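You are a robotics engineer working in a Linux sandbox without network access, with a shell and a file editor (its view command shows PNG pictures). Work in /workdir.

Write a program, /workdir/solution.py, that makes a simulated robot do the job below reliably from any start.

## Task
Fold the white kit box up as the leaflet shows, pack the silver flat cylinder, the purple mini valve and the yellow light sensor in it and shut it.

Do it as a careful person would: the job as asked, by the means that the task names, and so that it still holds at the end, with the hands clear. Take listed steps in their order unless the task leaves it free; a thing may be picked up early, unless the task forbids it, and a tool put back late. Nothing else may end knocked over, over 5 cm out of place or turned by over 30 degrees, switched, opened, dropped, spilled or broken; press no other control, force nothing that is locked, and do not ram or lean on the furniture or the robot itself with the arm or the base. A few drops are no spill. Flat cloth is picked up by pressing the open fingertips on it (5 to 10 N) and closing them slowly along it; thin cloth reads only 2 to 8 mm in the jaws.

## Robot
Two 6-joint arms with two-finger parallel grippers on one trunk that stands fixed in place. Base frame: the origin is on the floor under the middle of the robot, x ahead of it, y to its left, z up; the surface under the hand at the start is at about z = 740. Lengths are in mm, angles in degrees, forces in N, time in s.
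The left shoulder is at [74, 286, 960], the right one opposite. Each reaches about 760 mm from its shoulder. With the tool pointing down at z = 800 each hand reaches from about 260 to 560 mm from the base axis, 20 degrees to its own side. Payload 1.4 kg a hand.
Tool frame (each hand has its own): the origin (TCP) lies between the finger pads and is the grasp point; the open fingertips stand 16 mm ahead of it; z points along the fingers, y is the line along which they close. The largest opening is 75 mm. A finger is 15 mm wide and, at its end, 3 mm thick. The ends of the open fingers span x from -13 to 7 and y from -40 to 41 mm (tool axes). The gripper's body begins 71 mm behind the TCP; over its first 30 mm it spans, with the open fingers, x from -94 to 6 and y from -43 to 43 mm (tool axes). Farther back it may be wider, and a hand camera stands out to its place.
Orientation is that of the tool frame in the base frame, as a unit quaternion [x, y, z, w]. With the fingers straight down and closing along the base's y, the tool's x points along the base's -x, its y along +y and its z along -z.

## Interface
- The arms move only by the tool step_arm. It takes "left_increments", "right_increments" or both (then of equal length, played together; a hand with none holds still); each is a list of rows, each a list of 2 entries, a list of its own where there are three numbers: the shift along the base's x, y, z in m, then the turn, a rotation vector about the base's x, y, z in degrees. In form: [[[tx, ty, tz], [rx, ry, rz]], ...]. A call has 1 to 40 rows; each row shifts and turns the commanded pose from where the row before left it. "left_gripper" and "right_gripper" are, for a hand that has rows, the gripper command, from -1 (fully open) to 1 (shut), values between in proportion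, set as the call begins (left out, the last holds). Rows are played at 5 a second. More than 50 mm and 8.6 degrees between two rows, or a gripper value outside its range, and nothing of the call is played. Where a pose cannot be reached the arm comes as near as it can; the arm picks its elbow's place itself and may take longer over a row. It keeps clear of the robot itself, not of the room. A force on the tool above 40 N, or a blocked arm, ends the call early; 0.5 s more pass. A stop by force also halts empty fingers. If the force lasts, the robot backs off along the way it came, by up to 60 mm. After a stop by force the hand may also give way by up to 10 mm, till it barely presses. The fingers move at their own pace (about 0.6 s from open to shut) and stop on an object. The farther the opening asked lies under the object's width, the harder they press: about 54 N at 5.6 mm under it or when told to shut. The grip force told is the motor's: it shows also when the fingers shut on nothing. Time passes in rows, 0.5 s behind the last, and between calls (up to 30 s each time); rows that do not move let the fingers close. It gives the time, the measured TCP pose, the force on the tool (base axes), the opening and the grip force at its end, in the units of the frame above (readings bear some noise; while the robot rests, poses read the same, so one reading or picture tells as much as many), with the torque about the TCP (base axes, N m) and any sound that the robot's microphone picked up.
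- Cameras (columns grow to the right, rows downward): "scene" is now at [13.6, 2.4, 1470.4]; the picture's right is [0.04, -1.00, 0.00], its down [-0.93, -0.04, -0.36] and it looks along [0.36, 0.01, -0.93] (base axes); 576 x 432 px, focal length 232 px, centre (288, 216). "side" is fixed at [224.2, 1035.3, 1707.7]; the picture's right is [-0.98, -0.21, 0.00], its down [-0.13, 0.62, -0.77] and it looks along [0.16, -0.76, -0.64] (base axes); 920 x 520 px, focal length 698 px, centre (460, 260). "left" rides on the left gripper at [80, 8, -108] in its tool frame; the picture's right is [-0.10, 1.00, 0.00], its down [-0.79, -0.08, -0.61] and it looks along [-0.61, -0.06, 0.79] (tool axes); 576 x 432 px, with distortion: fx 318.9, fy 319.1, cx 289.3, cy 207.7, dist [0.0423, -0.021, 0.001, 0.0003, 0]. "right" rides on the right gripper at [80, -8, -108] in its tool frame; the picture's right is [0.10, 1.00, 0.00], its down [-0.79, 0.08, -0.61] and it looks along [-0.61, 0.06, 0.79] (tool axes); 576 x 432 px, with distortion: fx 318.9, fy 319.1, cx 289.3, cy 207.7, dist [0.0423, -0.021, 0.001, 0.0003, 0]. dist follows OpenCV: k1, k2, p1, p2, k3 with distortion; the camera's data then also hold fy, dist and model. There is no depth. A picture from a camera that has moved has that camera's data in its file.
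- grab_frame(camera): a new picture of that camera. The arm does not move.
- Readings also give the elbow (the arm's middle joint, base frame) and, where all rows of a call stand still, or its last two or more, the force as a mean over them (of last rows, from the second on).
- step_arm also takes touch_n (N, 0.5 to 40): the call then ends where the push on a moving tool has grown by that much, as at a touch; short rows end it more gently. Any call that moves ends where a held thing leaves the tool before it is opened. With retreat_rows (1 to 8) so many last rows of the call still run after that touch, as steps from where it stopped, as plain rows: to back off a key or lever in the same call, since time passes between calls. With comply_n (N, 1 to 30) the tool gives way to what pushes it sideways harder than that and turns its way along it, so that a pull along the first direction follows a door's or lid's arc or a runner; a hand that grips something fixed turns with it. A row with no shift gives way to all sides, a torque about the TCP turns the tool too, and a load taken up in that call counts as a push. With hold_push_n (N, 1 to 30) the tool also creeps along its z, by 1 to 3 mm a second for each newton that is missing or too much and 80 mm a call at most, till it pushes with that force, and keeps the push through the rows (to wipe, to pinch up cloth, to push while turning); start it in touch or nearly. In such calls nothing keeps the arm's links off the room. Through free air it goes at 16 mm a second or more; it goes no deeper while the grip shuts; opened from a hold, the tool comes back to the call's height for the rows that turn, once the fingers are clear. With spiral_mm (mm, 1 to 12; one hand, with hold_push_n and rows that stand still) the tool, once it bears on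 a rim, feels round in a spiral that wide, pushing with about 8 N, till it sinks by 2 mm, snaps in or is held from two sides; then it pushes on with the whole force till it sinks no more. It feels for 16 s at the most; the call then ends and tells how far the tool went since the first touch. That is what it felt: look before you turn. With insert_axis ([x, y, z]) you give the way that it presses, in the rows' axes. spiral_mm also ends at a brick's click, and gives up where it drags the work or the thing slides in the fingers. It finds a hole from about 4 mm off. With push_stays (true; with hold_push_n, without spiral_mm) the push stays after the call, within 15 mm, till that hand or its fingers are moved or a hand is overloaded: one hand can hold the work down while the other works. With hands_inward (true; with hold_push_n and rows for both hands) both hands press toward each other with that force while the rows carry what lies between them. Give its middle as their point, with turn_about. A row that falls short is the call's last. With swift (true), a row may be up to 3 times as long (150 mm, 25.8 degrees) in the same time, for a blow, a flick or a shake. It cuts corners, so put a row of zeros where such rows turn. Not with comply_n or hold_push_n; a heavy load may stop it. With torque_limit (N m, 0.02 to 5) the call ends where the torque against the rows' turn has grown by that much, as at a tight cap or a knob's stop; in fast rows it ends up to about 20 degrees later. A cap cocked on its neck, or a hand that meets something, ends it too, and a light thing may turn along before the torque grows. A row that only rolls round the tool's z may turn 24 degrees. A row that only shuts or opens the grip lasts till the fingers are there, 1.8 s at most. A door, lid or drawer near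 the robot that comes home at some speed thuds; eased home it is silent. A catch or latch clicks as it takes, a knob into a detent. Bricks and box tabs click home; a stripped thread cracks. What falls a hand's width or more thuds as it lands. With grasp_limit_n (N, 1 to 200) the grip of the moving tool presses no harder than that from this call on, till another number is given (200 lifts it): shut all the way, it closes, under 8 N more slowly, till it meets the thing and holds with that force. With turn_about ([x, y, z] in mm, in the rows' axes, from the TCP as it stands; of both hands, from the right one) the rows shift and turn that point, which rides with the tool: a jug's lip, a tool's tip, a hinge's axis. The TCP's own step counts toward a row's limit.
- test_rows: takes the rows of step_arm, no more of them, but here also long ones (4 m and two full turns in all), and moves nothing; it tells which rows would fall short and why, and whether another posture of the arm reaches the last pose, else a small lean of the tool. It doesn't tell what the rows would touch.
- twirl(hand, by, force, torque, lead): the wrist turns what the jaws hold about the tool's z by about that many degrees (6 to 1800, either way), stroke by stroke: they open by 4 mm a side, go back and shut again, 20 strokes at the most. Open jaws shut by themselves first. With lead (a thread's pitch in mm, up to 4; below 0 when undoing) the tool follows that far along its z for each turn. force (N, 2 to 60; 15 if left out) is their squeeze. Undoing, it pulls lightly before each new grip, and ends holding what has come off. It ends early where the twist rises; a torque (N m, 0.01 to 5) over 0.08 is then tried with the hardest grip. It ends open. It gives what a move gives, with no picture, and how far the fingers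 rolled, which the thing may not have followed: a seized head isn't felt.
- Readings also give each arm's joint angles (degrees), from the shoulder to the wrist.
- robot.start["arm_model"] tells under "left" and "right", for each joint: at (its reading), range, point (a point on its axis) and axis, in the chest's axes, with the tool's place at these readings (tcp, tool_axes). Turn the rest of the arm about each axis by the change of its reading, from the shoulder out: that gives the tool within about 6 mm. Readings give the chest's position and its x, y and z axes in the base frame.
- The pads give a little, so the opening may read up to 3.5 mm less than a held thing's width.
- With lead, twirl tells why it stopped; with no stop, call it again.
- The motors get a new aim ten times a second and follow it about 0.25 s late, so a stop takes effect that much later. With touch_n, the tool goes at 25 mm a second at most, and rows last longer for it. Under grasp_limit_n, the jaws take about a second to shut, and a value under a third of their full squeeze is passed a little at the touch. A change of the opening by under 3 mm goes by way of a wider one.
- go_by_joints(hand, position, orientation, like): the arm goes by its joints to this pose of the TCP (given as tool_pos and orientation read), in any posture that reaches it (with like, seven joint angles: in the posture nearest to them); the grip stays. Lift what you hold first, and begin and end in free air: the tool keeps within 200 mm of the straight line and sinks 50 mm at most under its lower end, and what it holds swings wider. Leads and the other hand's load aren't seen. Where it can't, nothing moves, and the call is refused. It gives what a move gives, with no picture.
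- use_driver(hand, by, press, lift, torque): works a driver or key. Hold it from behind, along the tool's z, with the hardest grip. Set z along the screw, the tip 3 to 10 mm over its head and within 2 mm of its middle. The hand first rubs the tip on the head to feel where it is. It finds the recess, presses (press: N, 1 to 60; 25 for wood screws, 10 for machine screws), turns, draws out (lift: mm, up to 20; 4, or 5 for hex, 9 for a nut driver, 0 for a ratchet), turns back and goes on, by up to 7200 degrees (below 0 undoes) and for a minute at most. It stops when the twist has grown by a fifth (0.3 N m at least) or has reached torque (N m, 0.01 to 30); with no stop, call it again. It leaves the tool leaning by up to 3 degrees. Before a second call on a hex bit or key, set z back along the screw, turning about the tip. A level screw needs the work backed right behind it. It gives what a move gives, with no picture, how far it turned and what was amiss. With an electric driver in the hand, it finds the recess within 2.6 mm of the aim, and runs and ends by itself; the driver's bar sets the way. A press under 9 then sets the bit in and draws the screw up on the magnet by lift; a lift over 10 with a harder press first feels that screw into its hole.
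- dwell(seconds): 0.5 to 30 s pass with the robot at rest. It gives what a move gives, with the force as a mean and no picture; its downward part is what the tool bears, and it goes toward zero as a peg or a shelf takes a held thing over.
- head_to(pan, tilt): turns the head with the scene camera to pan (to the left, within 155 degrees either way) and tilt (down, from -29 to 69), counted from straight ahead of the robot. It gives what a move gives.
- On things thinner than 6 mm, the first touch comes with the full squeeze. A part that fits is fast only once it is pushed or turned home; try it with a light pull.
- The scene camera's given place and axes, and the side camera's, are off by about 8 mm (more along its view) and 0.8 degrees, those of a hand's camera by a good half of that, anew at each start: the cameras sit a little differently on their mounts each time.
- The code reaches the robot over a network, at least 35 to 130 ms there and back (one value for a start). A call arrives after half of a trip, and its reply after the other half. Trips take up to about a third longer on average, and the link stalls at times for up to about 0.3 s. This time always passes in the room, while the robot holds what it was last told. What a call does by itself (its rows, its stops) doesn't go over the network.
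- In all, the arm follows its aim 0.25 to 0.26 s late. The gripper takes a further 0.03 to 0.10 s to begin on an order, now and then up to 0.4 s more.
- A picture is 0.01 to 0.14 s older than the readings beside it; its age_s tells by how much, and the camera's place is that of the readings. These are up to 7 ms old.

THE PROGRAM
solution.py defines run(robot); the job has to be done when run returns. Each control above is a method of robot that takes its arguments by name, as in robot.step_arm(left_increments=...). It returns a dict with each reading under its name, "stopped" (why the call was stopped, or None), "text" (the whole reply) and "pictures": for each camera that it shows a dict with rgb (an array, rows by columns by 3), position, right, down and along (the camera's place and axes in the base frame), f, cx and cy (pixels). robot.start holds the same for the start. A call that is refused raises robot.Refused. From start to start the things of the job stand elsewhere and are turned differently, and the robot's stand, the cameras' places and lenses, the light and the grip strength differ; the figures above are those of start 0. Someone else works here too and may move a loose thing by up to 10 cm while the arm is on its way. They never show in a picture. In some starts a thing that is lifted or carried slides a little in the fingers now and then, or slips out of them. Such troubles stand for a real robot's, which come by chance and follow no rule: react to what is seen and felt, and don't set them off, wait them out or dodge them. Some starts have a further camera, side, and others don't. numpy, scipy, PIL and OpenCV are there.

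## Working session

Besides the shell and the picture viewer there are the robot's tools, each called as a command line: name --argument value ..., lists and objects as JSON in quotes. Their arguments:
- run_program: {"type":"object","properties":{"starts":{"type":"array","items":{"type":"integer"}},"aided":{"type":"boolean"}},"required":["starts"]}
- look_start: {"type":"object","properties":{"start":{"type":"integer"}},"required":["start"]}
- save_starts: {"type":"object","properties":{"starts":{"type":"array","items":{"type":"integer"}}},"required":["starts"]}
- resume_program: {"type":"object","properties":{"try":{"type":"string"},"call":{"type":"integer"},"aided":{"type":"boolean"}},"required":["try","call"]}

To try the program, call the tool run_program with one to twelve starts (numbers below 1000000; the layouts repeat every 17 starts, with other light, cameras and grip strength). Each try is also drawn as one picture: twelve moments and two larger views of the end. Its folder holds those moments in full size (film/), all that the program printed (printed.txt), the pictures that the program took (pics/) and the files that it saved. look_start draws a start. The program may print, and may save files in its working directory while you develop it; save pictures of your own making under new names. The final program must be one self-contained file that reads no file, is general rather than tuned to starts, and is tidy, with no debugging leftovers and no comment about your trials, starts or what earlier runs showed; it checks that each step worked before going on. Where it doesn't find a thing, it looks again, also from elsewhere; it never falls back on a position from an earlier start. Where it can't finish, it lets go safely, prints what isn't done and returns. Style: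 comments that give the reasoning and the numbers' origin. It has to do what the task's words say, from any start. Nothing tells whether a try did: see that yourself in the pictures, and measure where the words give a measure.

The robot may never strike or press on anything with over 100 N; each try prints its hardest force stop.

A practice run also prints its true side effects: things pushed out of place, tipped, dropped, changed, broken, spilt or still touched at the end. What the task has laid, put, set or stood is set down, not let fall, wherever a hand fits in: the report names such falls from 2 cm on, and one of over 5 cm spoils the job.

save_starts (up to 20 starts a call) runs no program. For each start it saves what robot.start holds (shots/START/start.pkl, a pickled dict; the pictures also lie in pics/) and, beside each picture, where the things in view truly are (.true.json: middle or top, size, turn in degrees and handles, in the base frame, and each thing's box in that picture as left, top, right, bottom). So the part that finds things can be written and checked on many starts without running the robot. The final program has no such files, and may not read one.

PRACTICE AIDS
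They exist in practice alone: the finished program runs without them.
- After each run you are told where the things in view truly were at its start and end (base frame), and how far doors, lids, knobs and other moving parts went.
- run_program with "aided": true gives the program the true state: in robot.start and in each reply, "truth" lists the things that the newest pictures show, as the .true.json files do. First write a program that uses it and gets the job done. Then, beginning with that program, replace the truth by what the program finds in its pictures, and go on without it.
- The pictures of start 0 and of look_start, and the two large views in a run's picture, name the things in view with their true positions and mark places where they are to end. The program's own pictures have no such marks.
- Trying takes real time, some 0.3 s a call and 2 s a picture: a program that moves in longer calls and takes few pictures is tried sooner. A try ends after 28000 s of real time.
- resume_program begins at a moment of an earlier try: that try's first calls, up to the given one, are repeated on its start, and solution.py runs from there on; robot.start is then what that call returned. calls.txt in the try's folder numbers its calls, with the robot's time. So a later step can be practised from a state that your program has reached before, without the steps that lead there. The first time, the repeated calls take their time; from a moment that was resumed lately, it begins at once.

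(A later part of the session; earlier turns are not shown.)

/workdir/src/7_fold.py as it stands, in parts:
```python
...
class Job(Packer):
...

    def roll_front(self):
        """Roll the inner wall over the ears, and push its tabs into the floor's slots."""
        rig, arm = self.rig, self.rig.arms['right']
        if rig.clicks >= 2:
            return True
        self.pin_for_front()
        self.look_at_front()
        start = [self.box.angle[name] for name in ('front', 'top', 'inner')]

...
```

```bash
cd /workdir && f() { sed 's/front_ear[-+]=[0-9]*//g; s/back_ear[-+]=[0-9]*//g; s/side[-+]=[0-9]*//g; s/ NOTE .*left the tool.*/ SLIP/' | cut -c1-$1; }; for r in 63 72 74; do echo == $r; awk -v a=16 -v b=16 '/^STEP/{on=($2>=a && $2<=b)} on' runs/067_start$r/log.txt | tail -n +7 | sed 's/roll_front//' | f 150 | head -24; done; echo; for r in 63 64 65 66 67 68 69 70 71 72 73 74; do awk -v a=16 -v b=16 '/^STEP/{on=($2>=a && $2<=b)} on' runs/067_start$r/log.txt | awk '/left the tool/{printf "slip%s ", $2} /click/{printf "CLICK "} /F\[.* -(1[5-9]|2[0-9])\] g(8|9|10)/{printf "p "} END{print ""}'; done
```

```text
== 63
 306 :1832 r[-11 -37 47] e[-1 2 -3] F[0 -1 -6] g55 top=89 inner=10 front=90  
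 307 :1837 r[-11 -92 36] e[-1 2 -2] F[0 0 -5] g54 top=98 inner=14  
 308 :1837 r[-11 -83 31] e[-1 2 -2] F[0 -1 -6] g45 inner=20 
 309 :1837 r[-11 -81 25] e[-1 4 5] F[0 0 -14] g34 inner=39 SLIP
 310 /giving_way:1836 l[-8 60 0] e[-7 -2 -3] F[1 1 -23] g0 
 311 :1837 r[-10 -84 3] e[0 1 -7] F[0 0 -3] g28 inner=58 
 312 :1843 r[-10 -84 6] e[0 1 -4] F[0 0 1] g9 box=(367,-64,0,2) inner=110 top=70  
 313 :1845 r[-10 -84 8] e[0 1 -2] F[0 0 0] g12 box=(367,-64,0,1)
 314 :1846 r[-11 -89 14] e[-1 -3 2] F[0 0 -1] g20 
 315 :1856 r[-10 -83 26] e[0 -3 2] F[0 0 -2] g20 
 316 :1859 r[-11 -83 25] e[-1 -3 1] F[0 1 0] g20 
 317 :1859 r[-12 -83 23] e[-2 -3 -1] F[0 1 0] g20 
 318 :1859 r[-6 -80 26] e[4 0 2] F[0 1 -4] g20 
 319 :1861 r[-6 -79 25] e[4 1 1] F[0 1 -2] g9 
 320 :1866 r[-7 -80 24] e[3 0 10] F[0 1 -24] g9 top=73 inner=107
 321 :1867 r[-7 -79 26] e[1 0 1] F[0 0 1] g9 
 322 :1856 r[-10 -79 27] e[0 1 3] F[0 1 0] g20 top=75 inner=104
 323 :1859 r[-10 -81 26] e[0 -1 2] F[-1 1 -6] g20 
 324 :1859 r[-12 -81 25] e[-2 -1 1] F[0 1 -6] g20 
 325 :1859 r[-12 -82 21] e[-2 -2 -3] F[0 1 -1] g20 
 326 :1861 r[-13 -79 21] e[-3 1 -3] F[0 0 -4] g9 top=77
 327 :1866 r[-13 -78 20] e[-3 2 6] F[0 0 -25] g9 inner=102
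 328 :1867 r[-13 -79 21] e[0 -1 1] F[0 0 -1] g9 
 329 :1856 r[-12 -82 25] e[-2 -2 1] F[0 0 -1] g20 
== 72
 294 :1832 r[-9 -40 46] e[1 -1 -3] F[0 0 -6] g55 top=88 inner=10  
 295 :1837 r[-9 -94 36] e[1 0 -2] F[0 0 -6] g53 top=98 inner=13  
 296 :1837 r[-9 -83 31] e[1 2 -2] F[0 0 -6] g44 inner=18 
 297 :1837 r[-9 -85 25] e[1 0 5] F[0 1 -14] g33 inner=41  SLIP
 298 /giving_way:1836 l[-10 59 1] e[-7 -1 -2] F[1 1 -23] g0 inner=43
 299 :1837 r[-10 -85 9] e[0 0 -1] F[0 0 -7] g30 inner=55  SLIP
 300 /giving_way:1836 l[-10 58 1] e[-8 -2 -2] F[1 1 -23] g0 
 301 :1843 r[-8 -86 11] e[2 -1 1] F[0 0 -3] g9 inner=110 top=70 
 302 :1845 r[-10 -87 11] e[0 -2 1] F[0 0 -1] g13 
 303 :1846 r[-12 -88 14] e[-2 -2 2] F[0 0 -2] g20 
 304 :1856 r[-10 -82 28] e[0 -2 4] F[0 1 -3] g20 
 305 :1859 r[-10 -82 27] e[0 -2 3] F[0 1 -4] g20 
 306 :1859 r[-12 -82 22] e[-2 -2 -2] F[0 0 -3] g20 inner=108
 307 :1859 r[-12 -81 25] e[-2 -1 1] F[0 0 -2] g20 
 308 :1861 r[-12 -80 25] e[-2 0 1] F[0 0 -2] g9 
 309 :1866 r[-11 -82 24] e[-1 -2 10] F[0 1 -25] g9 top=72
 310 :1867 r[-12 -81 26] e[-1 1 2] F[0 0 1] g9 
 311 :1856 r[-12 -81 26] e[-2 -1 2] F[0 1 -1] g20 top=70
 312 :1859 r[-7 -79 26] e[3 1 2] F[0 1 -2] g20 
 313 :1859 r[-16 -84 24] e[-6 -4 0] F[0 1 -2] g20 
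 314 :1859 r[-10 -81 26] e[0 -1 2] F[0 1 -3] g20 
 315 :1861 r[-10 -81 26] e[0 -1 2] F[0 1 -2] g10 
 316 :1866 r[-9 -81 10] e[1 -1 -4] F[0 0 -18] g10 inner=96 top=84 NOTE ['heard: click, click']
 317 :1867 r[-8 -81 11] e[1 0 0] F[-1 0 -5] g9 
== 74
 330 :1832 r[-11 -41 44] e[-1 -2 -6] F[0 -1 -3] g55 top=90 inner=10 front=91   
 331 :1837 r[-12 -94 34] e[-2 0 -4] F[0 0 -4] g53 top=98 inner=15 
 332 :1837 r[-12 -84 28] e[-2 1 -5] F[0 0 -5] g44 inner=22
 333 :1837 r[-12 -85 19] e[-2 0 -1] F[0 0 -9] g30 inner=48 SLIP
 334 /giving_way:1836 l[1 55 10] e[3 -6 12] F[3 -6 -36] g0 NOTE ['stopped in row 4 (left hand): the arm was blocked; the commanded pose is now the mea
Beginning the step anew: stopped in row 4 (left hand): the arm was blocked; the commanded pose is now the measured one.
 335 let_go:2195 r[-12 -83 18] e[-1 3 0] F[0 -1 -1] g46 inner=40 front=88 top=96  
 336 let_go:2197 r[-13 -86 72] e[-2 -1 -1] F[0 0 2] g46 inner=24 top=56 front=52   
 337 let_go/park:2198 l[-14 66 114] e[-9 7 -16] F[-1 2 5] g0 
 339 let_go/park:2198 l[-280 634 230] e[1 0 0] F[0 0 0] g74 
 340 let_go/park:2198 r[-12 -71 128] e[-2 -1 -2] F[0 0 2] g46 
 342 let_go/park:2198 r[-253 -523 234] e[1 -5 4] F[0 0 -2] g75 
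STEP 16  call 343
 344 /pin_for_front:1812 r[-1 -192 126] e[-1 -2 -4] F[0 0 0] g75 
 345 /pin_for_front:1812 l[-2 62 88] e[-2 0 -2] F[0 0 1] g0 
 346 /pin_for_front:1812 l[-1 64 12] e[-1 2 -2] F[0 0 0] g0 
 347 /pin_for_front:1812 l[1 63 14] e[1 1 0] F[0 0 1] g0 
 348 /pin_for_front:1812 l[1 63 14] e[1 1 0] F[0 0 2] g0 
 349 /pin_for_front:1812 l[0 60 4] e[0 -2 1] F[0 1 -22] g0 
 350 /look_at_front:1813 r[-9 -165 128] e[1 0 -2] F[0 0 0] g55 
 351 LOOK right d [1.5 -0.4 0.3] err [-1.8 -1.2 0.1] front=53(52) inner=22(24) top=55(56) 104/105 
 352 /travel:1828 r[-11 -96 120] e[-1 1 -1] F[0 0 0] g55 
 353 :1829 r[-11 -95 83] e[-1 0 -1] F[0 0 1] g55 
 354 :1830 r[-13 -46 50] e[-3 -7 -2] F[0 1 -4] g55 top=74 inner=29 front=82  

sliproll_front:1837 p p CLICK p 
sliproll_front:1837 p CLICK p 
sliproll_front:1837 CLICK p 
sliproll_front:1837 sliproll_front:1837 CLICK p 
sliproll_front:1837 p p CLICK p 
p p CLICK 
sliproll_front:1837 sliproll_front:1837 p CLICK p 
CLICK 
sliproll_front:1837 CLICK 
sliproll_front:1837 sliproll_front:1837 p CLICK p 
sliproll_front:1837 CLICK p 
sliproll_front:1837 CLICK p 
```

```bash
cd /workdir && f() { sed 's/front_ear[-+]=[0-9]*//g; s/back_ear[-+]=[0-9]*//g; s/ NOTE .*left the tool.*/ SLIP/' | cut -c1-$1; }; echo == 65; grep -B14 -A8 "^Beginning" runs/067_start65/log.txt | f 170; echo == 66;  grep -B8 -A3 "^Beginning" runs/067_start66/log.txt | f 170; echo == 71; grep -B12 -A1 "^Beginning" runs/067_start71/log.txt | f 170; echo == 68; ./sm 067_start68 22 | head -8; ./sm 067_start65 25;  ./sm 067_start69 25; ./sm 067_start66 9 | head -3
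```

```text
== 65
 448 PART yellow light sensor [408.8 -108.1 108. ] (412, -116, 106, 12)
DONE 23 pack['yellow light sensor']
STEP 24 pack['silver flat cylinder'] call 448
 449 pack/locate:1488 l[-17 34 206] e[-1 -2 -5] F[0 1 2] g75 
 450 pack/locate:1488 l[-96 738 229] e[0 -4 -1] F[0 0 2] g75 
 451 PART silver flat cylinder [359. -357. 339.] (369, -363, 169, 9)
 452 pack/pick:1511 r[-119 -224 53] e[-1 1 -2] F[0 0 0] g74 
 453 PART silver flat cylinder [359. -359. 348.] (369, -363, 169, 9)
 454 pack/pick:1511 r[-122 -226 30] e[-3 1 -2] F[0 0 0] g60 
 455 pack/pick:1511 r[-119 -226 32] e[0 1 0] F[0 0 1] g60 
 456 pack/pick:1511 r[-122 -225 -1] e[-2 1 -1] F[0 0 -4] g60 
 457 pack/pick:1511 r[-121 -226 4] e[-2 1 0] F[0 0 0] g60 
 458 pack/pick:1511 r[-121 -226 4] e[-2 1 0] F[0 0 2] g36 cylinder=(369,-362,169,10)
 459 pack/pick:1511 r[-118 -227 23] e[2 -1 -1] F[0 0 1] g36 cylinder=(372,-362,168,9) NOTE ['stopped in row 4 (left hand): the force on the tool passed its limit at 40 N 
Beginning the step anew: stopped in row 4 (left hand): the force on the tool passed its limit at 40 N (the readings are from after the stop); the commanded pose is now th
 460 let_go/put:2188 r[-121 -225 209] e[-3 2 -3] F[0 0 5] g36 
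 462 let_go/put:2188 r[-121 -228 53] e[-2 -1 -1] F[0 1 -1] g36 
 463 let_go/put:2188 r[-121 -227 31] e[-1 -1 -1] F[0 0 0] g36 
 464 let_go/put:2188 r[-121 -225 31] e[-2 2 -1] F[1 0 2] g36 
 465 let_go/put:2188 r[-120 -227 32] e[-1 -1 1] F[0 0 1] g36 
 466 let_go/put:2188 r[-122 -223 16] e[-3 3 13] F[1 -1 -13] g36 cylinder=(372,-360,168,12,'tilt',7)
 467 let_go/put:2188 r[-119 -224 16] e[0 3 -1] F[0 0 3] g46 cylinder=(373,-357,167,9)
 468 let_go/put:2188 r[-120 -224 59] e[-1 3 -1] F[0 0 1] g46 
== 66
 329 loosen_front/pin_for_front:1738 l[3 61 5] e[3 -1 2] F[-1 1 -20] g0 box=(369,-65,0,1)
 330 loosen_front/travel:1748 r[-15 -194 90] e[-5 1 0] F[1 0 1] g20 
 331 LOOK right d [-2.6 -0.7 -0.3] err [-1.5 2.1 -0.4] front=1(0) 207/244 
 332 loosen_front:1751 r[-16 -194 21] e[-6 1 -1] F[0 0 0] g20 
 333 loosen_front:1752 r[-13 -194 21] e[-3 1 -1] F[1 0 1] g20 
 334 loosen_front:1752 r[-11 -194 21] e[-1 1 -1] F[1 -1 2] g20 
 335 loosen_front:1753 r[-6 -197 1] e[4 -3 -1] F[0 0 -3] g20 
 336 loosen_front:1754 r[-10 -188 1] e[0 -4 -1] F[-1 9 -2] g20 NOTE ['stopped in row 5 (left hand): the force on the tool passed its limit at 40 N (the readings are from 
Beginning the step anew: stopped in row 5 (left hand): the force on the tool passed its limit at 40 N (the readings are from after the stop); the commanded pose is now th
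 337 let_go:2195 r[-10 -181 8] e[1 4 6] F[-1 1 -4] g36 
 338 let_go:2197 r[-8 -228 40] e[3 -3 -1] F[0 1 -1] g36 
 339 let_go/park:2198 l[-1 68 121] e[-5 8 -9] F[0 0 2] g0 
== 71
STEP 23 pack['yellow light sensor'] call 421
 422 pack/locate:1488 r[44 1 207] e[0 1 2] F[0 -1 -3] g75 
 423 pack/locate:1488 r[-422 -365 232] e[-1 1 2] F[0 0 -1] g75 
 424 PART yellow light sensor [417. -362. 168.] (430, -355, -7, 9)
 425 pack/pick:1511 r[-67 -247 55] e[-3 1 0] F[0 0 1] g75 
 426 PART yellow light sensor [419. -360. 171.] (430, -355, -7, 9)
 427 pack/pick:1511 r[-65 -247 31] e[-4 0 -1] F[0 0 1] g56 sensor=(398,-269,-8,9)
 428 pack/pick:1511 r[-65 -246 30] e[-4 2 -2] F[0 0 1] g56 
 429 pack/pick:1511 r[-62 -247 32] e[-1 1 0] F[1 0 2] g56 
 430 pack/pick:1511 r[-64 -247 1] e[-3 1 1] F[0 0 -3] g56 
 431 pack/pick:1511 r[-67 -245 4] e[-5 2 -1] F[0 0 1] g56 
 432 pack/pick:1511 r[-66 -246 6] e[-4 2 1] F[0 0 1] g0 
Beginning the step anew: the jaws missed the yellow light sensor.
 433 let_go:2195 r[-66 -246 5] e[-1 -1 -1] F[0 0 0] g16 
== 68
== 067_start68
22 pack[purple mini valve]@369 v372(2,7,2) v374(-9,10,7) v377(-1,6,1) FAILED
22 pack[purple mini valve]@385 v388(3,7,4) v390(3,8,-2) v411(0,7,-4)
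23 pack[yellow light sensor]@411 s414(9,-1,1) s416(6,3,1) s435(-2,10,1)
24 pack[silver flat cylinder]@435 c438(-8,-4,-4) c440(-7,-3,-1) c457(2,3,31)
25 shut@457 |461s back=20(None) flap=53(None) lid=21(None) 395/605 |507s [5,-2,0]back=87(None) flap=96(None) lid=84(None) 253/442 |516s [5,-1,0]back=89(None) flap=88(None) lid=95(None) 181/391
  END 516 {'box': (412, -112, 16, 1), 'cylinder': (368, -117, -73, 12), 'valve': (453, -100, 106, 12), 'sensor': (415, -122, -73, 12)}
== 067_start65
25 shut@494 |498s back=24(None) flap=58(None) lid=21(None) 425/685 |542s [4,-4,-1]back=88(None) flap=90(None) lid=96(None) 196/401 |553s back=81(None) flap=65(None) lid=16(None) 167/434 FAILED
25 shut@553 |555s [5,-5,-1]back=81(None) flap=95(None) lid=82(None) 156/348 |566s [4,-2,0]back=91(None) flap=88(None) lid=96(None) 224/415
  END 566 {'box': (409, -111, 17, 1), 'cylinder': (454, -115, 107, 12), 'valve': (364, -107, -73, 12), 'sensor': (407, -120, 107, 12)}
== 067_start69
25 shut@465 |469s back=22(None) flap=52(None) lid=19(None) 425/677 |504s back=91(None) flap=88(None) lid=94(None) 209/386 |512s back=86(None) flap=64(None) lid=29(None) 189/414 FAILED
25 shut@512 |514s back=88(None) flap=60(None) lid=24(None) 231/478
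   553 shut/tuck_flap:2107 l[3 83 12] e[3 -5 -108] F[-14 37 35] g50 NOTE ['left hand out of reach, approached as far as the arm can: row 4 (row 4: the arm would meet the other arm; short by 19.0 mm and 3.0 degrees)']
  Beginning the step anew: an arm fell short of its pose.
   554 let_go:2195 l[-6 92 10] e[-4 1 2] F[2 -4 -6] g65 NOTE ['left hand out of reach, approached as far as the arm can: row 1 (row 1: the arm would meet the other arm; short by 21.0 mm and 3.0 degrees)']
  Beginning the step anew: an arm fell short of its pose.
25 shut@564 |566s [-18,8,-5]back=92(None) flap=67(None) lid=76(None) 101/289 |574s [-16,1,-5]back=89(None) flap=95(None) lid=79(None) 117/329
  END 574 {'box': (419, -104, 16, 1), 'cylinder': (373, -126, -74, 12), 'valve': (464, -104, 107, 12), 'sensor': (420, -115, 101, 12)}
== 067_start66
9 fold_side[-1]@218 |220r [-2,5,0]side-=9(9) 173/182 |232r [-2,5,0]side-=76(77) 204/216 FAILED
9 fold_side[-1]@232 |234r [-1,6,0]side-=77(77) 125/159 |250r [-1,5,0]side-=82(83) 193/210
```

```bash
cd /workdir && wc -l src/*.py && cp -r src /tmp/src_ctx7 && cat src/7_fold.py
```

```text
   159 src/1_geometry.py
   147 src/2_box.py
   290 src/3_vision.py
   386 src/4_arm.py
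   289 src/5_bench.py
   258 src/6_parts.py
   700 src/7_fold.py
  2229 total
# ---------------------------------------------------------------------------------------------
# Folding
# ---------------------------------------------------------------------------------------------
# Way points are in the box's axes; the hinges' and edges' numbers are those of make_panels().
# Angles to fold to follow from how this card springs back: folded to 40, 90 or 150 degrees it
# comes to rest at about 13, 45 or 80, and 15 s of holding add another 9.

SIDE_ANGLES, EAR_ANGLES = range(0, 100, 14), range(-12, 110, 17)   # where a look seeks them
LID = ('back', 'lid', 'flap')
END_ON = np.array([[-1, 0, 0], [0, 0, -1], [0, -1, 0.0]])   # fingers toward -v, astride the card
ASKEW = rot_z(18) @ END_ON      # the same with the wrist nearer the robot, where it reaches farther


def polar(angle):
    """Along and across a panel that has risen by angle about a hinge along v."""
    return np.array([cos(angle), 0, sin(angle)]), np.array([-sin(angle), 0, cos(angle)])


def inner_wall(angles, r=48.1):
    """The point r along the inner wall at these angles of front, top and inner, with the wall's
    direction and its normal."""
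    total = np.cumsum(angles)
    ways = np.c_[0 * total, -cos(total), sin(total)]
    return np.array([-10, -81.5, 1.5]) + [48, 6.9, r] @ ways, ways[2], np.cross(ways[2], [1, 0, 0])


class Job(Packer):
    """Each step returns whether it is seen to have worked, and may be called again if not."""

    def expect(self, angles):
        self.box = self.box.bent(angles)

    def overhangs(self):
        return self.box.p[0] - 140 < self.table.edge - 2

    def over_side(self, s, v):
        """Bring the right hand's outer finger over a side's edge, look, and return its axes.

        The fingers lean toward the lid so that the wrist stays clear of the other arm. Going down,
        the hand will also lean outward a little, so that the inner finger stays off the card.
        """
        R = tool(90, 20)
        self.rig.arms['right'].use([4, -s * 28, TIP + 1])
        self.travel('right', self.at([149 * s, v, 85], R), 56, 85)
        self.look('right', {named('side', s): SIDE_ANGLES})
        return rot_y(8 if s > 0 else -6) @ R

    def loosen_side(self, s):
        """Break the side's crease, so that its edge stands off the table.

        A fingertip can't lift the short, stiff side while it lies flat. So the left hand pins the
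        side, and the right one lifts the whole blank by its opposite edge, a lever five times as long.
        """
        rig, name, M = self.rig, named('side', s), np.array([-s, 1, 1])
        self.pin('left', 107 * s, 5, tool(-70 if s > 0 else -90, 30), 16)
        R = self.over_side(-s, -20)
        offset = ZERO

        def to(p, force=ZERO):
            return self.at(M * p + offset, R, M * force)

        def arc(angle, press, lift):
            along, across = polar(angle)
            return to([-91.5, -20, 0] + 231.5 * along, lift * across - press * along)

        rig.move('right', to([150, -20, 22]))
        rig.settle('right')
        # A flat edge is only caught with the fingertip pressed on the table beside it.
        down = -UP * (self.box.angle[named('side', -s)] < 6)
        rig.move('right', to([148, -20, 2] + 3 * down), to([148, -20, 2] + 2 * down, 4 * down), step=5)
        rig.move('right', to([139, -20, 2] + 2 * down, [-3, 0, 0] + 3 * down),
                 to([139, -20, 2] + 2 * down, [-6, 0, 0] + 2 * down), step=4)
        offset = np.clip(self.where('right') - M * [140, -20, 0], -6, 6) * [1, 1, 0]
        rig.move('right', arc(2, 6, 0.4), arc(5, 6, 1), step=5)
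        rig.move('right', *[arc(a, 6, 1.5) for a in np.linspace(10, 40, 5)], step=12)
        rig.move('right', *[arc(a, 4, 0) for a in np.linspace(32, 10, 4)], arc(7, 2, 0), step=20)
        offset = ZERO
        rig.move('right', to([152, -20, 25]), to([146, -30, 60]), to([120, -130, 100]))
        self.rise('left', 80)
        self.travel('left', self.at([0, 160, 110], tool(-80, 30)))
        self.over_side(s, -45)
        self.travel('right', self.at([0, -150, 110], R))
        return self.box.angle[name] > 6

    def loosen_overhang(self):
        """Where the near side overhangs the table, a slanting pad gets under its edge."""
        rig = self.rig
        self.pin('left', -15, 45, rot_x(-30) @ DOWN, 22)
        self.over_side(-1, -45)
        # Wide open and leaning as far as the plate allows, the inner finger stays off the floor.
        rig.arms['right'].use([2, 37.5, TIP - 8])
        R = rot_y(-9) @ tool(90, 5)

        def edge(angle, press, lift, short=0):
            along, across = (way * [-1, 1, 1] for way in polar(angle))
            return self.at([-91.5, -45, 0] + (48.5 + short) * along, R, lift * across - press * along)

        rig.move('right', self.at([-148, -45, 30], R), gap=75, wait=2)
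        rig.settle('right')
        rig.move('right', edge(0, 0, 0, 8), step=6)
        rig.move('right', edge(0, 1, 0), edge(0, 6, 0), step=4)
        rig.move('right', edge(8, 6, 2), edge(16, 6, 3.5), edge(30, 5, 4), edge(45, 3, 4.5), step=4)
        rig.move('right', edge(30, 2, 2), edge(16, 0, 0), edge(16, 0, 0, 8), step=6)
        self.over_side(-1, -45)
        return self.box.angle['side-'] > 6

    def fold_side(self, s):
        """The pad carries the edge up, then pushes the wall in as far as the ears' roots allow."""
        rig, name, M = self.rig, named('side', s), np.array([s, 1, 1])
        self.pin('left', -15, 45, rot_x(-30) @ DOWN, 22)
        upright = self.over_side(s, -45)
        start, offset, extra = self.box.angle[name], ZERO, ZERO
        if start > 80:
            return True

        def to(p, force=ZERO, lean=0):
            p, R, force = self.at(M * (p + offset), rot_y(s * lean) @ upright, M * force)
            return p, R, force + extra

        def edge(angle, press=0, lift=0, short=0):
            along, across = polar(angle)
            return to([91.5 + short, -45, -6.5] + 48.5 * along - 1.5 * across,
                      lift * across - press * along)

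        def face(angle, r, push, lean=0):
            along, across = polar(angle)
            return to([91.5, -45, 1.5] + r * along - 1.5 * across, push * across, lean)

        rig.move('right', to([149, -45, 22]) if start < 25 else edge(start, short=14))
        rig.settle('right')
        if start < 25:
            # Pushed end on, the side doesn't give, so the finger feels where it really is.
            u = 91 + 48.5 * cos(start)
            rig.move('right', to([148, -45, 1]), step=5)
            rig.move('right', to([u, -45, 1], [-1, 0, 0]), to([u, -45, 2], [-5, 0, 0]), step=4)
            offset = np.array([np.clip(s * self.where('right')[0] - u, -8, 8), 0, 0])
        rise = ((32, 3, 4), (45, 2, 4.5), (60, 1, 4.5), (75, 0, 4.5), (90, 0, 4.2))
        rig.move('right', edge(20, 4, 2) if start < 25 else edge(start),
                 *[edge(*each) for each in rise if each[0] > start + 5], step=6)
        # The wall has to follow before the finger goes lower, or the lever gets too short.
        for stage in ((110, 39, 4), (130, 38, 4.5, 5), (145, 38, 9, 8)):
            extra = extra + rig.insist('right', rounds=2)
            rig.move('right', face(*stage), step=6)
        rig.dwell(20)
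        extra = ZERO
        rig.move('right', face(120, 42, 2, 5), face(95, 42, 0), face(70, 46, 0), step=10)
        self.rise('right', 85)
        # The ears' roots bear on the flat walls in the overfold and are left splayed out.
        self.expect({named(ear, s): -14 for ear in ('front ear', 'back ear')})
        return self.look('right', {name: SIDE_ANGLES})[name] > 80

    def fold_ear(self, hand, s):
        """Pinch the ear and wind it in with the wrist; a push would only tip the soft side over."""
        rig, t = self.rig, SIDE[hand]
        name, side = named('back ear' if t > 0 else 'front ear', s), named('side', s)
        M = np.array([s, t, 1])
        if self.pins.get(OTHER[hand]) != (-30, -106 * t):
            self.rise(OTHER[hand], 100)
            self.travel(hand, self.at([-30, 190 * t, 125], tool(-30 * t, 10)), height=100)
        self.pin(OTHER[hand], -30, -106 * t, rot_x(25 * t) @ DOWN, 15)
        rig.arms[hand].use([0, 0, TIP])

        def to(angle, z=35, wrist=None):
            def along(a):
                return M * [-sin(a), cos(a), 0]
            hinge = M * [91.5 + 40 * cos(self.box.angle[side]), 78.3, z]
            # High over the far ear the hand has to lean to be in reach.
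            lean = (z - 35) / 4.5 * (s > 0)
            R = tool(heading(-s * along(angle if wrist is None else wrist)), lean)
            return self.at(hinge + (42 if s > 0 else 36) * along(angle), R)

        def wrist_for(angle):
            # The wrist's roll doesn't span the fold, so it may start askew and draw the ear round.
            return next((a for a in np.arange(angle, angle + 70, 3)
                         if rig.arms[hand].room(*to(angle, 95, a)[:2]) > 8), angle + 70)

        def look():
            return self.look(hand, {name: EAR_ANGLES, side: self.box.angle[side] - np.r_[0, 14]})[name]

        start = self.box.angle[name]
        self.travel(hand, to(start, 95, wrist_for(start)), 36)
        start = look()
        # An ear short of square would stand in the way of its wall.
        if start > 84:
            return True
        wrist = wrist_for(start)
        rig.move(hand, to(start, 95, wrist), to(start, 62, wrist))
        rig.settle(hand)
        rig.move(hand, to(start, 35, wrist), step=10)
        if self.where(hand)[2] > 44:
            raise Setback(f'a finger has landed on the {name}')
        rig.pinch(hand, to(wrist), 20)
        rig.move(hand, *[to(a) for a in np.linspace(wrist, 155, 13)[1:]], turn=7)
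        rig.dwell(14)
        rig.move(hand, *[to(a) for a in np.linspace(155, 90, 6)[1:]], turn=7)
        rig.open(hand, 36)
        rig.move(hand, to(90, 60), to(90, 95))
        return look() > 84

    def pin_for_front(self):
        if self.pins.get('left') != (0, 62):
            self.rise('left', 100)
            self.travel('right', self.at([0, -190, 130], rot_x(30) @ DOWN), height=100)
        self.pin('left', 0, 62, tool(-90, 34), 22)

    def loosen_front(self):
        """Lift the inner wall's free end by friction, so that the front wall stays off the table."""
        rig, R, offset = self.rig, rot_x(45) @ DOWN, ZERO
        self.pin_for_front()
        rig.arms['right'].use([1, -10, TIP])

        def to(v, z, force=ZERO):
            return self.at([-10, v, z], R, force)

        def arc(angle, press, lift):
            p, along, across = inner_wall([angle, 0, 0])
            return self.at(p + offset, R, lift * across - press * along)

        self.travel('right', to(-195, 90), 20)
        if self.look('right', {'front': (0, 13, 26)})['front'] > 7:
            return True
        rig.move('right', to(-195, 22))
        rig.settle('right')
        rig.move('right', to(-194, 1), to(-194, 2, -4 * UP), step=5)
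        rig.move('right', to(-184, 2, [0, 3, -3]), to(-184, 2, [0, 8, -2]), step=4)
        offset = np.clip(self.where('right') - [-10, -184.5, 0], -6, 6) * [1, 1, 0]
        rig.move('right', arc(4, 8, 0.5), arc(10, 8, 1.5), step=5)
        rig.move('right', arc(20, 8, 2), arc(30, 7, 2), arc(45, 6, 2), step=8)
        rig.move('right', arc(35, 3, 1), arc(22, 1, 0), step=10)
        rig.move('right', to(-198, 35), to(-195, 90))
        return self.look('right', {'front': (0, 13, 26)})['front'] > 7

    def raise_front(self):
        """With a finger under it, bring the front wall up against the ears and bend its top over."""
        rig, start = self.rig, self.box.angle['front']
        self.pin_for_front()
        rig.arms['right'].use([1, -10, TIP])

        def edge(angles, lean, push, short=0):
            p, _, across = inner_wall(angles)
            R = rot_x(lean) @ DOWN
            return self.at(p - 1.5 * across + R @ [0, -short, 11], R, push * across)

        def face(angles, push):
            p, _, across = inner_wall(angles, 37)
            return self.at(p - 1.5 * across, rot_x(10) @ DOWN, push * across)

        self.travel('right', self.at([-10, -198, 35 + start], rot_x(45) @ DOWN), 20, 60)
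        rig.move('right', edge([start, 0, 0], 40, 0, 8), step=8)
        rig.move('right', edge([start, 0, 0], 40, 0), edge([30, 6, 6], 32, 2), edge([45, 7, 7], 25, 2),
                 edge([60, 7, 7], 18, 2), edge([75, 7, 7], 10, 2), face([90, 7, 7], 2.2), step=8)
        rig.move('right', face([90, 20, 14], 3.5), face([90, 35, 25], 4), face([90, 50, 40], 4.5), step=6)
        rig.dwell(5)
        rig.move('right', face([90, 35, 25], 2), face([80, 25, 20], 1), face([60, 20, 15], 0),
                 face([40, 15, 10], 0), step=12)
        self.rise('right', 115)
        return self.look_at_front()['front'] > 35

    def look_at_front(self):
        self.rig.arms['right'].use([0, 0, TIP])
        self.travel('right', self.at([-10, -165, 130], rot_x(15) @ DOWN), 55, 115)
        # Flat, raised, sprung back from a roll that failed, and rolled over.
        return self.look('right', *[dict(zip(('front', 'top', 'inner'), angles)) for angles in (
            (13, 0, 0), (25, 45, 1), (43, 43, 1), (55, 55, 20), (52, 55, 57), (19, 55, 57),
            (90, 80, 99), (90, 71, 109))])

    @contextmanager
    def giving_way(self):
        """When card gives way between the right jaws, the robot may take it for something dropped
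        and stop. That also ends the left hand's push, which is taken up again."""
        try:
            yield
        except Slip:
            left = self.rig.arms['left']
            self.rig.arms['right'].let_rest()
            self.rig.move('left', (*left.aim, left.force))

    def roll_front(self):
        """Roll the inner wall over the ears, and push its tabs into the floor's slots."""
        rig, arm = self.rig, self.rig.arms['right']
        if rig.clicks >= 2:
            return True
        self.pin_for_front()
        self.look_at_front()
        start = [self.box.angle[name] for name in ('front', 'top', 'inner')]

        def face(angles, lean, push, short=0, up=0):
            p, _, across = inner_wall(angles, 37)
            return self.at(p - (1.5 + short + 5 * abs(across[1])) * across + up * UP,
                           rot_x(lean) @ DOWN, push * across)

        def bent(front, more):
            # How the bend is shared between the top's two creases hardly moves the wall.
            return np.r_[front, min(start[1] + start[2] + more, 100) * np.array([0.56, 0.44])]

        if start[2] < 80:
            # The inner finger lays the inner wall level; the outer one comes down outside the front.
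            arm.use([1, 27.5, TIP])
            self.travel('right', face(start, 10, 0, 12, 35), 55, 115)
            rig.move('right', face(start, 10, 0, 10))
< truncated lines 310-410 >
...EW, bent(angles).spot('lid', ZERO)[1] @ [0, 3 * taut, 2 * taut]

        # The open jaws take in an end that is up to 20 mm lower or higher than it was seen.
        arm.use([1, 37.5, TIP])
        self.travel('left', under(start, 45, -10), 75, 60 + 3 * start[0])
        rig.move('left', under(start, 38, 8))
        rig.settle('left')
        if flat:
            # A flat end is lifted off the table by tipping the tray, and laid on the lower finger.
            self.take_front_wall()
            rig.move('right', self.on_front_wall(14), turn=3)
        rig.move('left', under(start, 0, 8), step=10)
        if flat:
            rig.move('right', self.on_front_wall(), turn=3)
            self.leave_front_wall()
        self.pin_for_lid()
        arm.use([1, 20, TIP])
        rig.move('left', *[under(angles) for angles in np.linspace(start, raised, 4)], step=12, gap=40)
        arm.use([0, 0, TIP])
        if rig.pinch('left', held(*raised), 40, step=4) < 1:
            rig.open('left', 30)
            rig.move('left', held(*raised, short=60))
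        else:
            way = ((35, 22, -8), (50, 24, -17), (60, 25, -25), (70, 27, -33), (80, 28, -41), (91, 30, -50))
            rig.move('left', *[held(*each, taut=min(each[0] / 70, 1)) for each in way
                               if each[0] > raised[0]], step=12)
            rig.insist('left', rounds=2)
            rig.dwell(3)
            rig.move('left', held(80, 26, -40, taut=0.5), held(70, 22, -32), held(55, 18, -24),
                     held(42, 16, -18), step=20)
            rig.open('left', 30)
            rig.move('left', held(42, 16, -18, short=60))
        return self.look_at_lid({}, {'back': (0, 20, 30, 40, 50), 'lid': (10, 24), 'flap': -17})['back'] > 22

    def fold_wing(self, s):
        """Pinch the wing from its outer end and wind it in with the wrist, like an ear."""
        rig, name = self.rig, named('wing', s)
        self.pin_for_lid()
        rig.arms['left'].use([0, 0, TIP])

        def to(angle, short=0, wrist=None):
            p = self.box.bent({name: angle}).spot(name, [119 * s, 251.7 + short, 0])[0]
            R = self.box.bent({name: angle if wrist is None else wrist}).spot(name, ZERO)[1]
            return p, R @ END_ON @ rot_z(90 - 90 * s)

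        # Square on the near wing, the gripper's body would meet the robot's plate.
        start = self.box.angle[name]
        wrist = next((a for a in np.arange(max(start, 45 * (s < 0)), start + 60, 3)
                      if rig.arms['left'].room(*to(start, 45, a)) > 5), start + 60)
        p, R = to(start, 55, wrist)
        self.travel('left', (p + [40, 0, 50], R), 44, 150)
        rig.move('left', (p, R), to(start, 25, wrist))
        rig.settle('left')
        rig.move('left', to(start, 0, wrist), step=10)
        rig.pinch('left', to(wrist), 40)
        rig.move('left', *[to(a) for a in np.linspace(wrist, 152, 13)[1:]], turn=7)
        rig.dwell(20)
        rig.move('left', *[to(a) for a in np.linspace(152, 90, 6)[1:]], turn=7)
        rig.open('left', 25)
        rig.move('left', to(90, 110))
        # Only a square wing finds its way in between the sides.
        return self.look_at_lid({name: range(0, 100, 22), 'lid': (12, 24)})[name] > 78

    def fold_flap(self):
        """Fold the flap only a little past square: its spring is what will keep the lid shut."""
        rig = self.rig
        self.pin_for_lid()
        rig.arms['left'].use([0, 0, TIP])
        start, back = self.box.angle['flap'], self.box.angle['back']

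        def to(flap, back, short=0):
            p, R = self.box.bent({'flap': flap, 'back': back}).spot('flap', [-10, 303.5 + short, 0])
            return p, R @ ASKEW

        self.travel('left', to(start, back, 55), 44, 150)
        rig.move('left', to(start, back, 35))
        rig.settle('left')
        rig.move('left', to(start, back), step=10)
        rig.pinch('left', to(start, back), 40)
        # The lid is let down meanwhile, or the hand would end up over the other one.
        rig.move('left', *[to(a, np.interp(a, [30, 98], [back, 12]))
                           for a in np.linspace(start, 98, 12)[1:]], turn=7)
        rig.dwell(5)
        rig.move('left', *[to(*each) for each in np.linspace([98, 12], [55, 28], 5)[1:]], turn=7)
        rig.open('left', 30)
        rig.move('left', to(55, 28, 45))
        self.park('left')
        return self.look_at_lid({'back': (15, 25, 35), 'lid': (12, 24), 'flap': (52, start)})['flap'] > 35

    def push_lid(self):
        """Push the lid over from behind until the wings have entered and the flap hangs over the
        front wall. The right hand holds the front wall down until the flap needs its place."""
        rig = self.rig
        self.pin('right', -10, -74, rot_y(-15) @ rot_x(42) @ DOWN, 10, 48)
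        rig.arms['left'].use([1, 0, TIP])
        start = self.box.angle['back'], self.box.angle['lid']

        def to(back, lid, r, push=0, short=0):
            p, R = self.box.bent({'back': back, 'lid': lid}).spot('lid', [10, 129.6 + r, -3.5 - short])
            pitch = np.interp(back + lid, [35, 60, 115, 152], [8, 20, 40, 50])
            return p, self.box.R @ rot_x(pitch - 90) @ DOWN, push * R[:, 2]

        p, R, _ = to(*start, 110, short=15)
        self.travel('left', (p - 110 * R[:, 2] + 70 * UP, R), 0, 150)
        rig.move('left', (p - 90 * R[:, 2], R), (p, R))
        rig.settle('left')
        way = ((45, 14, 97, 1.3), (55, 16, 90, 1.5), (65, 17, 82, 1.7), (78, 20, 76, 2), (90, 24, 75, 2.3))
        rig.move('left', to(*start, 110), *[to(*each) for each in way if sum(each[:2]) > sum(start)], step=12)
        rig.move('left', to(90, 32, 76, 2.7), to(90, 40, 77, 3), to(90, 48, 78, 3), to(90, 54, 78, 3), step=6)
        p, R = rig.arms['right'].aim
        self.pins.pop('right')
        rig.move('right', (p, R), (p + self.box.R @ [0, -40, 25], R), (p + self.box.R @ [0, -60, 70], R))
        rig.move('left', to(90, 62, 78, 3), step=5)
        self.expect({'back': 90, 'lid': 62})

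    def tuck_flap(self):
        """Tuck the flap in behind the front wall and press the lid level."""
        rig, right, left = self.rig, self.rig.arms['right'], self.rig.arms['left']
        self.push_lid()
        offset = ZERO

        def to(v, z, push=0, press=0, lean=0):
            return self.at([0, v, z] + offset, rot_x(lean) @ DOWN, [0, push, -press])

        # The right hand's inner finger takes over the lid, with the outer one before the flap.
        right.use([1, -30, TIP])
        rig.swing('right', to(-105, 160), 60)
        rig.move('right', to(-101, 125, lean=4))
        rig.settle('right')
        rig.move('right', to(-99, 102, 0, 1.3, 4), step=6)
        # The left fingers stand behind the back wall, or the light box would slide off the push.
        p, R = left.aim
        left.use([-5, 0, TIP])
        rig.move('left', left.aim, (p + self.box.R @ [0, 50, 25], R), (self.at([0, 120, 90])[0], R))
        R = tool(-90, 41)
        rig.swing('left', self.at([0, 120, 50], R), 50)
        for v, z, step in ((96, 16, 25), (88, 11, 4)):
            rig.move('left', self.at([0, v, z], R), step=step)
            rig.settle('left')
        rig.move('left', self.at([0, 88, 7.5], R, -4 * UP), self.at([0, 88, 7.5], R, [0, -2, -15]), step=4)
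        offset = np.array([0, np.clip(self.where('left')[1] - 88, -4, 4), 0])
        # The outer pad folds the flap back until it lies flat on it, its edge over the opening.
        rig.move('right', to(-90, 95, 0, 1.3, 4), to(-85, 89, 0.5, 1.4, 4), step=5)
        rig.move('right', to(-78, 87, 4, 2.2, 3), to(-70, 85, 7, 2.8, 2), to(-61, 84, 9, 3.3), step=3)
        # The pads don't slide on card, so hand, flap and lid turn as one about the lid's hinge.
        hinge, (p, R) = self.at([0, 86, 49.5])[0], right.aim
        turn = self.box.R @ rot_x(np.degrees((self.where('right')[2] - 60) / 140)) @ self.box.R.T
        p = np.r_[p[:2], right.tip()[0][2]]
        rig.move('right', (hinge + turn @ (p - hinge), turn @ R, turn @ right.force), step=3, turn=1.5)
        # The flap's edge is inside. The outer pad has to come right off it before the hand leans
        # back, or it draws the flap out again; so the hand pulls against its inner finger's friction.
        u, v, _ = self.where('right')
        rig.move('right', self.at([u, v - 3, 58], rot_x(5) @ DOWN, [0, 3, -3.5]), step=2, turn=1.5)
        right.use([1, 30, TIP])
        (u, v, z), (p, R) = self.where('right'), right.tip()
        right.use([1, 37.5, TIP])
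        right.aim = (p + 7.5 * R[:, 1], R)
        rig.move('right', self.at([u, v, min(z + 2, 67)], rot_x(5) @ DOWN, [0, -2, -2.4]),
                 gap=75, step=2, wait=3)
        rig.move('right', self.at([u, v, 61], rot_x(-5) @ DOWN, [0, -1.5, -3]), turn=3)
        for push in (6, 10, 15):
            rig.move('right', self.at([u, v, 51], rot_x(-5) @ DOWN, -push * UP), step=3)
            if self.where('right')[2] < 52:
                break
        self.rise('right', 120)
        self.rise('left', 120)

    def shut(self):
        """The camera tells whether the flap holds the lid, which otherwise springs up to about 47
        degrees; only a fingertip on its front end tells whether it is right down."""
        def holds():
            self.park()
            self.rig.dwell(3)
            return self.look_at_lid({}, *[dict(zip(LID, angles)) for angles in (
                (88, 94, 88), (88, 75, 95), (60, 40, 65), (50, 30, 60), (40, 25, 60))])['lid'] > 66

        if not holds():
            self.tuck_flap()
            self.expect({'back': 90, 'lid': 90, 'flap': 90})
            if not holds():
                return False
        self.expect({'back': 88, 'lid': 94, 'flap': 88})
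        self.rig.arms['right'].use([2, 0, TIP])
        self.pin('right', 0, -45, tool(30, 5), 9, 50)
        level = self.where('right')[2] < 55
        return holds() and level

    def choose_places(self):
        """Where the box is to lie for the tray's folds, and where for the lid's.

        Nearer than x = 368 the hands meet the robot's plate, and beyond 385 the far side is out
        of reach. A fingertip needs 15 mm of table beside the near side, or else none at all. The
        box is turned and moved from there only as far as it takes to keep off the leaflet.
        """
        # The robot keeps off its plate by its own readings, which cost 2.4 mm a degree of error.
        edge, errors = self.table.edge, self.rig.arms['right'].errors
        nearest = 368 + np.clip(2.4 * (errors[3] + errors[4]) - 6, 0, 12)
        x = max(nearest, edge + 155 if edge <= 232 else min(edge + 126, 376))

        def best(places, outermost):
            def merit(place):
                box = Box(*place)
                clear = self.table.clearance(np.array([box.at(p)[0] for p in outermost]))
                return min(clear, 18) - length((place - places[0]) * [0.3, 0.1, 1])
            return max(places, key=merit)

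        # The outermost points are the blank's far corners and those of the hands at work there.
        self.work_place = best(np.array(list(product([x], (-65, -80, -95), (0, 2, 4, 6)))),
                               [[128, 261, 0], [128, 180, 0], [140, 120, 0], [165, -15, 10]])
        self.lid_place = best(np.array(list(product((404, 401, 398), [-103], [16]))), [[203, 175, 90]])

    def steps(self):
        """(what is to be done, the step, its arguments, how often it may be tried)"""
        yield 'finding the blank', self.begin, (), 2
        yield 'calibrating the arms', self.calibrate, (self.first_sights,), 3
        self.choose_places()
        yield 'clearing the way', self.clear_the_way, (), 12
        yield 'sliding the blank into reach', self.slide, (self.work_place,), 7
        yield 'calibrating the arms', self.calibrate, (self.working_sights,), 3
        yield 'sliding the blank into reach', self.slide, (self.work_place, 9), 4
        if self.overhangs():
            yield 'folding the sides up', self.loosen_overhang, (), 3
        else:
            yield 'folding the sides up', self.loosen_side, (-1,), 5
        yield 'folding the sides up', self.loosen_side, (1,), 5
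        for s in (1, -1):
            yield 'folding the sides up', self.fold_side, (s,), 3
        for hand, s in (('right', -1), ('right', 1), ('left', 1), ('left', -1)):
            yield 'folding the ears in', self.fold_ear, (hand, s), 3
        yield 'folding the front wall up', self.loosen_front, (), 4
        yield 'folding the front wall up', self.raise_front, (), 3
        yield 'locking the inner wall', self.roll_front, (), 4
        yield 'raising the lid', self.shift_tray, (), 3
        yield 'raising the lid', self.raise_lid, (), 4
        for s in (1, -1):
            yield 'folding the wings in', self.fold_wing, (s,), 3
        yield 'folding the flap in', self.fold_flap, (), 3
        for name in PARTS:
            yield f'packing the {name}', self.pack, (name,), 8
        yield 'shutting the lid', self.shut, (), 4

    def begin(self):
        self.find_blank()
        if abs(self.box.place[2]) > 90:
            self.rig.mirror()
            self.head = None
            self.box = None
            self.find_blank()
        return True

    def let_go(self):
        """Free both hands without pulling on the card, and take them away."""
        rig = self.rig
        for arm in rig.arms.values():
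            arm.let_rest()
        if self.held:
            hand, name, _, (p, R), gap = self.held
            if abs(rig.arms[hand].gap - gap) < 8:
                self.put(p, R, self.safe_height())
            else:
                self.fallen.add(name)
            self.held = None
        for hand, arm in rig.arms.items():
            p, R = arm.aim
            if hand not in self.pins and p[2] < TABLE + self.safe_height():
                rig.open(hand, min(arm.gap + 16, 75))
                back = next((d for d in (55, 35, 15) if arm.room(p - d * R[:, 2], R) > 2), 0)
                rig.move(hand, (p - back * R[:, 2], R), step=12)
        self.park()
        for hand in SIDE:
            rig.anchor(hand)

    def attempt(self, step, arguments, tries):
        upset = False
        for _ in range(tries):
            try:
                if upset:
                    self.let_go()
                    if self.box:
                        self.find_box()
                    upset = False
                if step(*arguments):
                    return True
            except Setback as setback:
                print(f'Beginning the step anew: {setback}.')
                upset = True
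        return False


def run(robot):
    job = Job(robot)
    for what, *step in job.steps():
        if not job.attempt(*step):
            print(f'Not done: {what}, and all that comes after it.')
            break
    for _ in range(3):
        try:
            return job.let_go()
        except Setback as setback:
            print(f'The hands are not clear yet: {setback}.')
```

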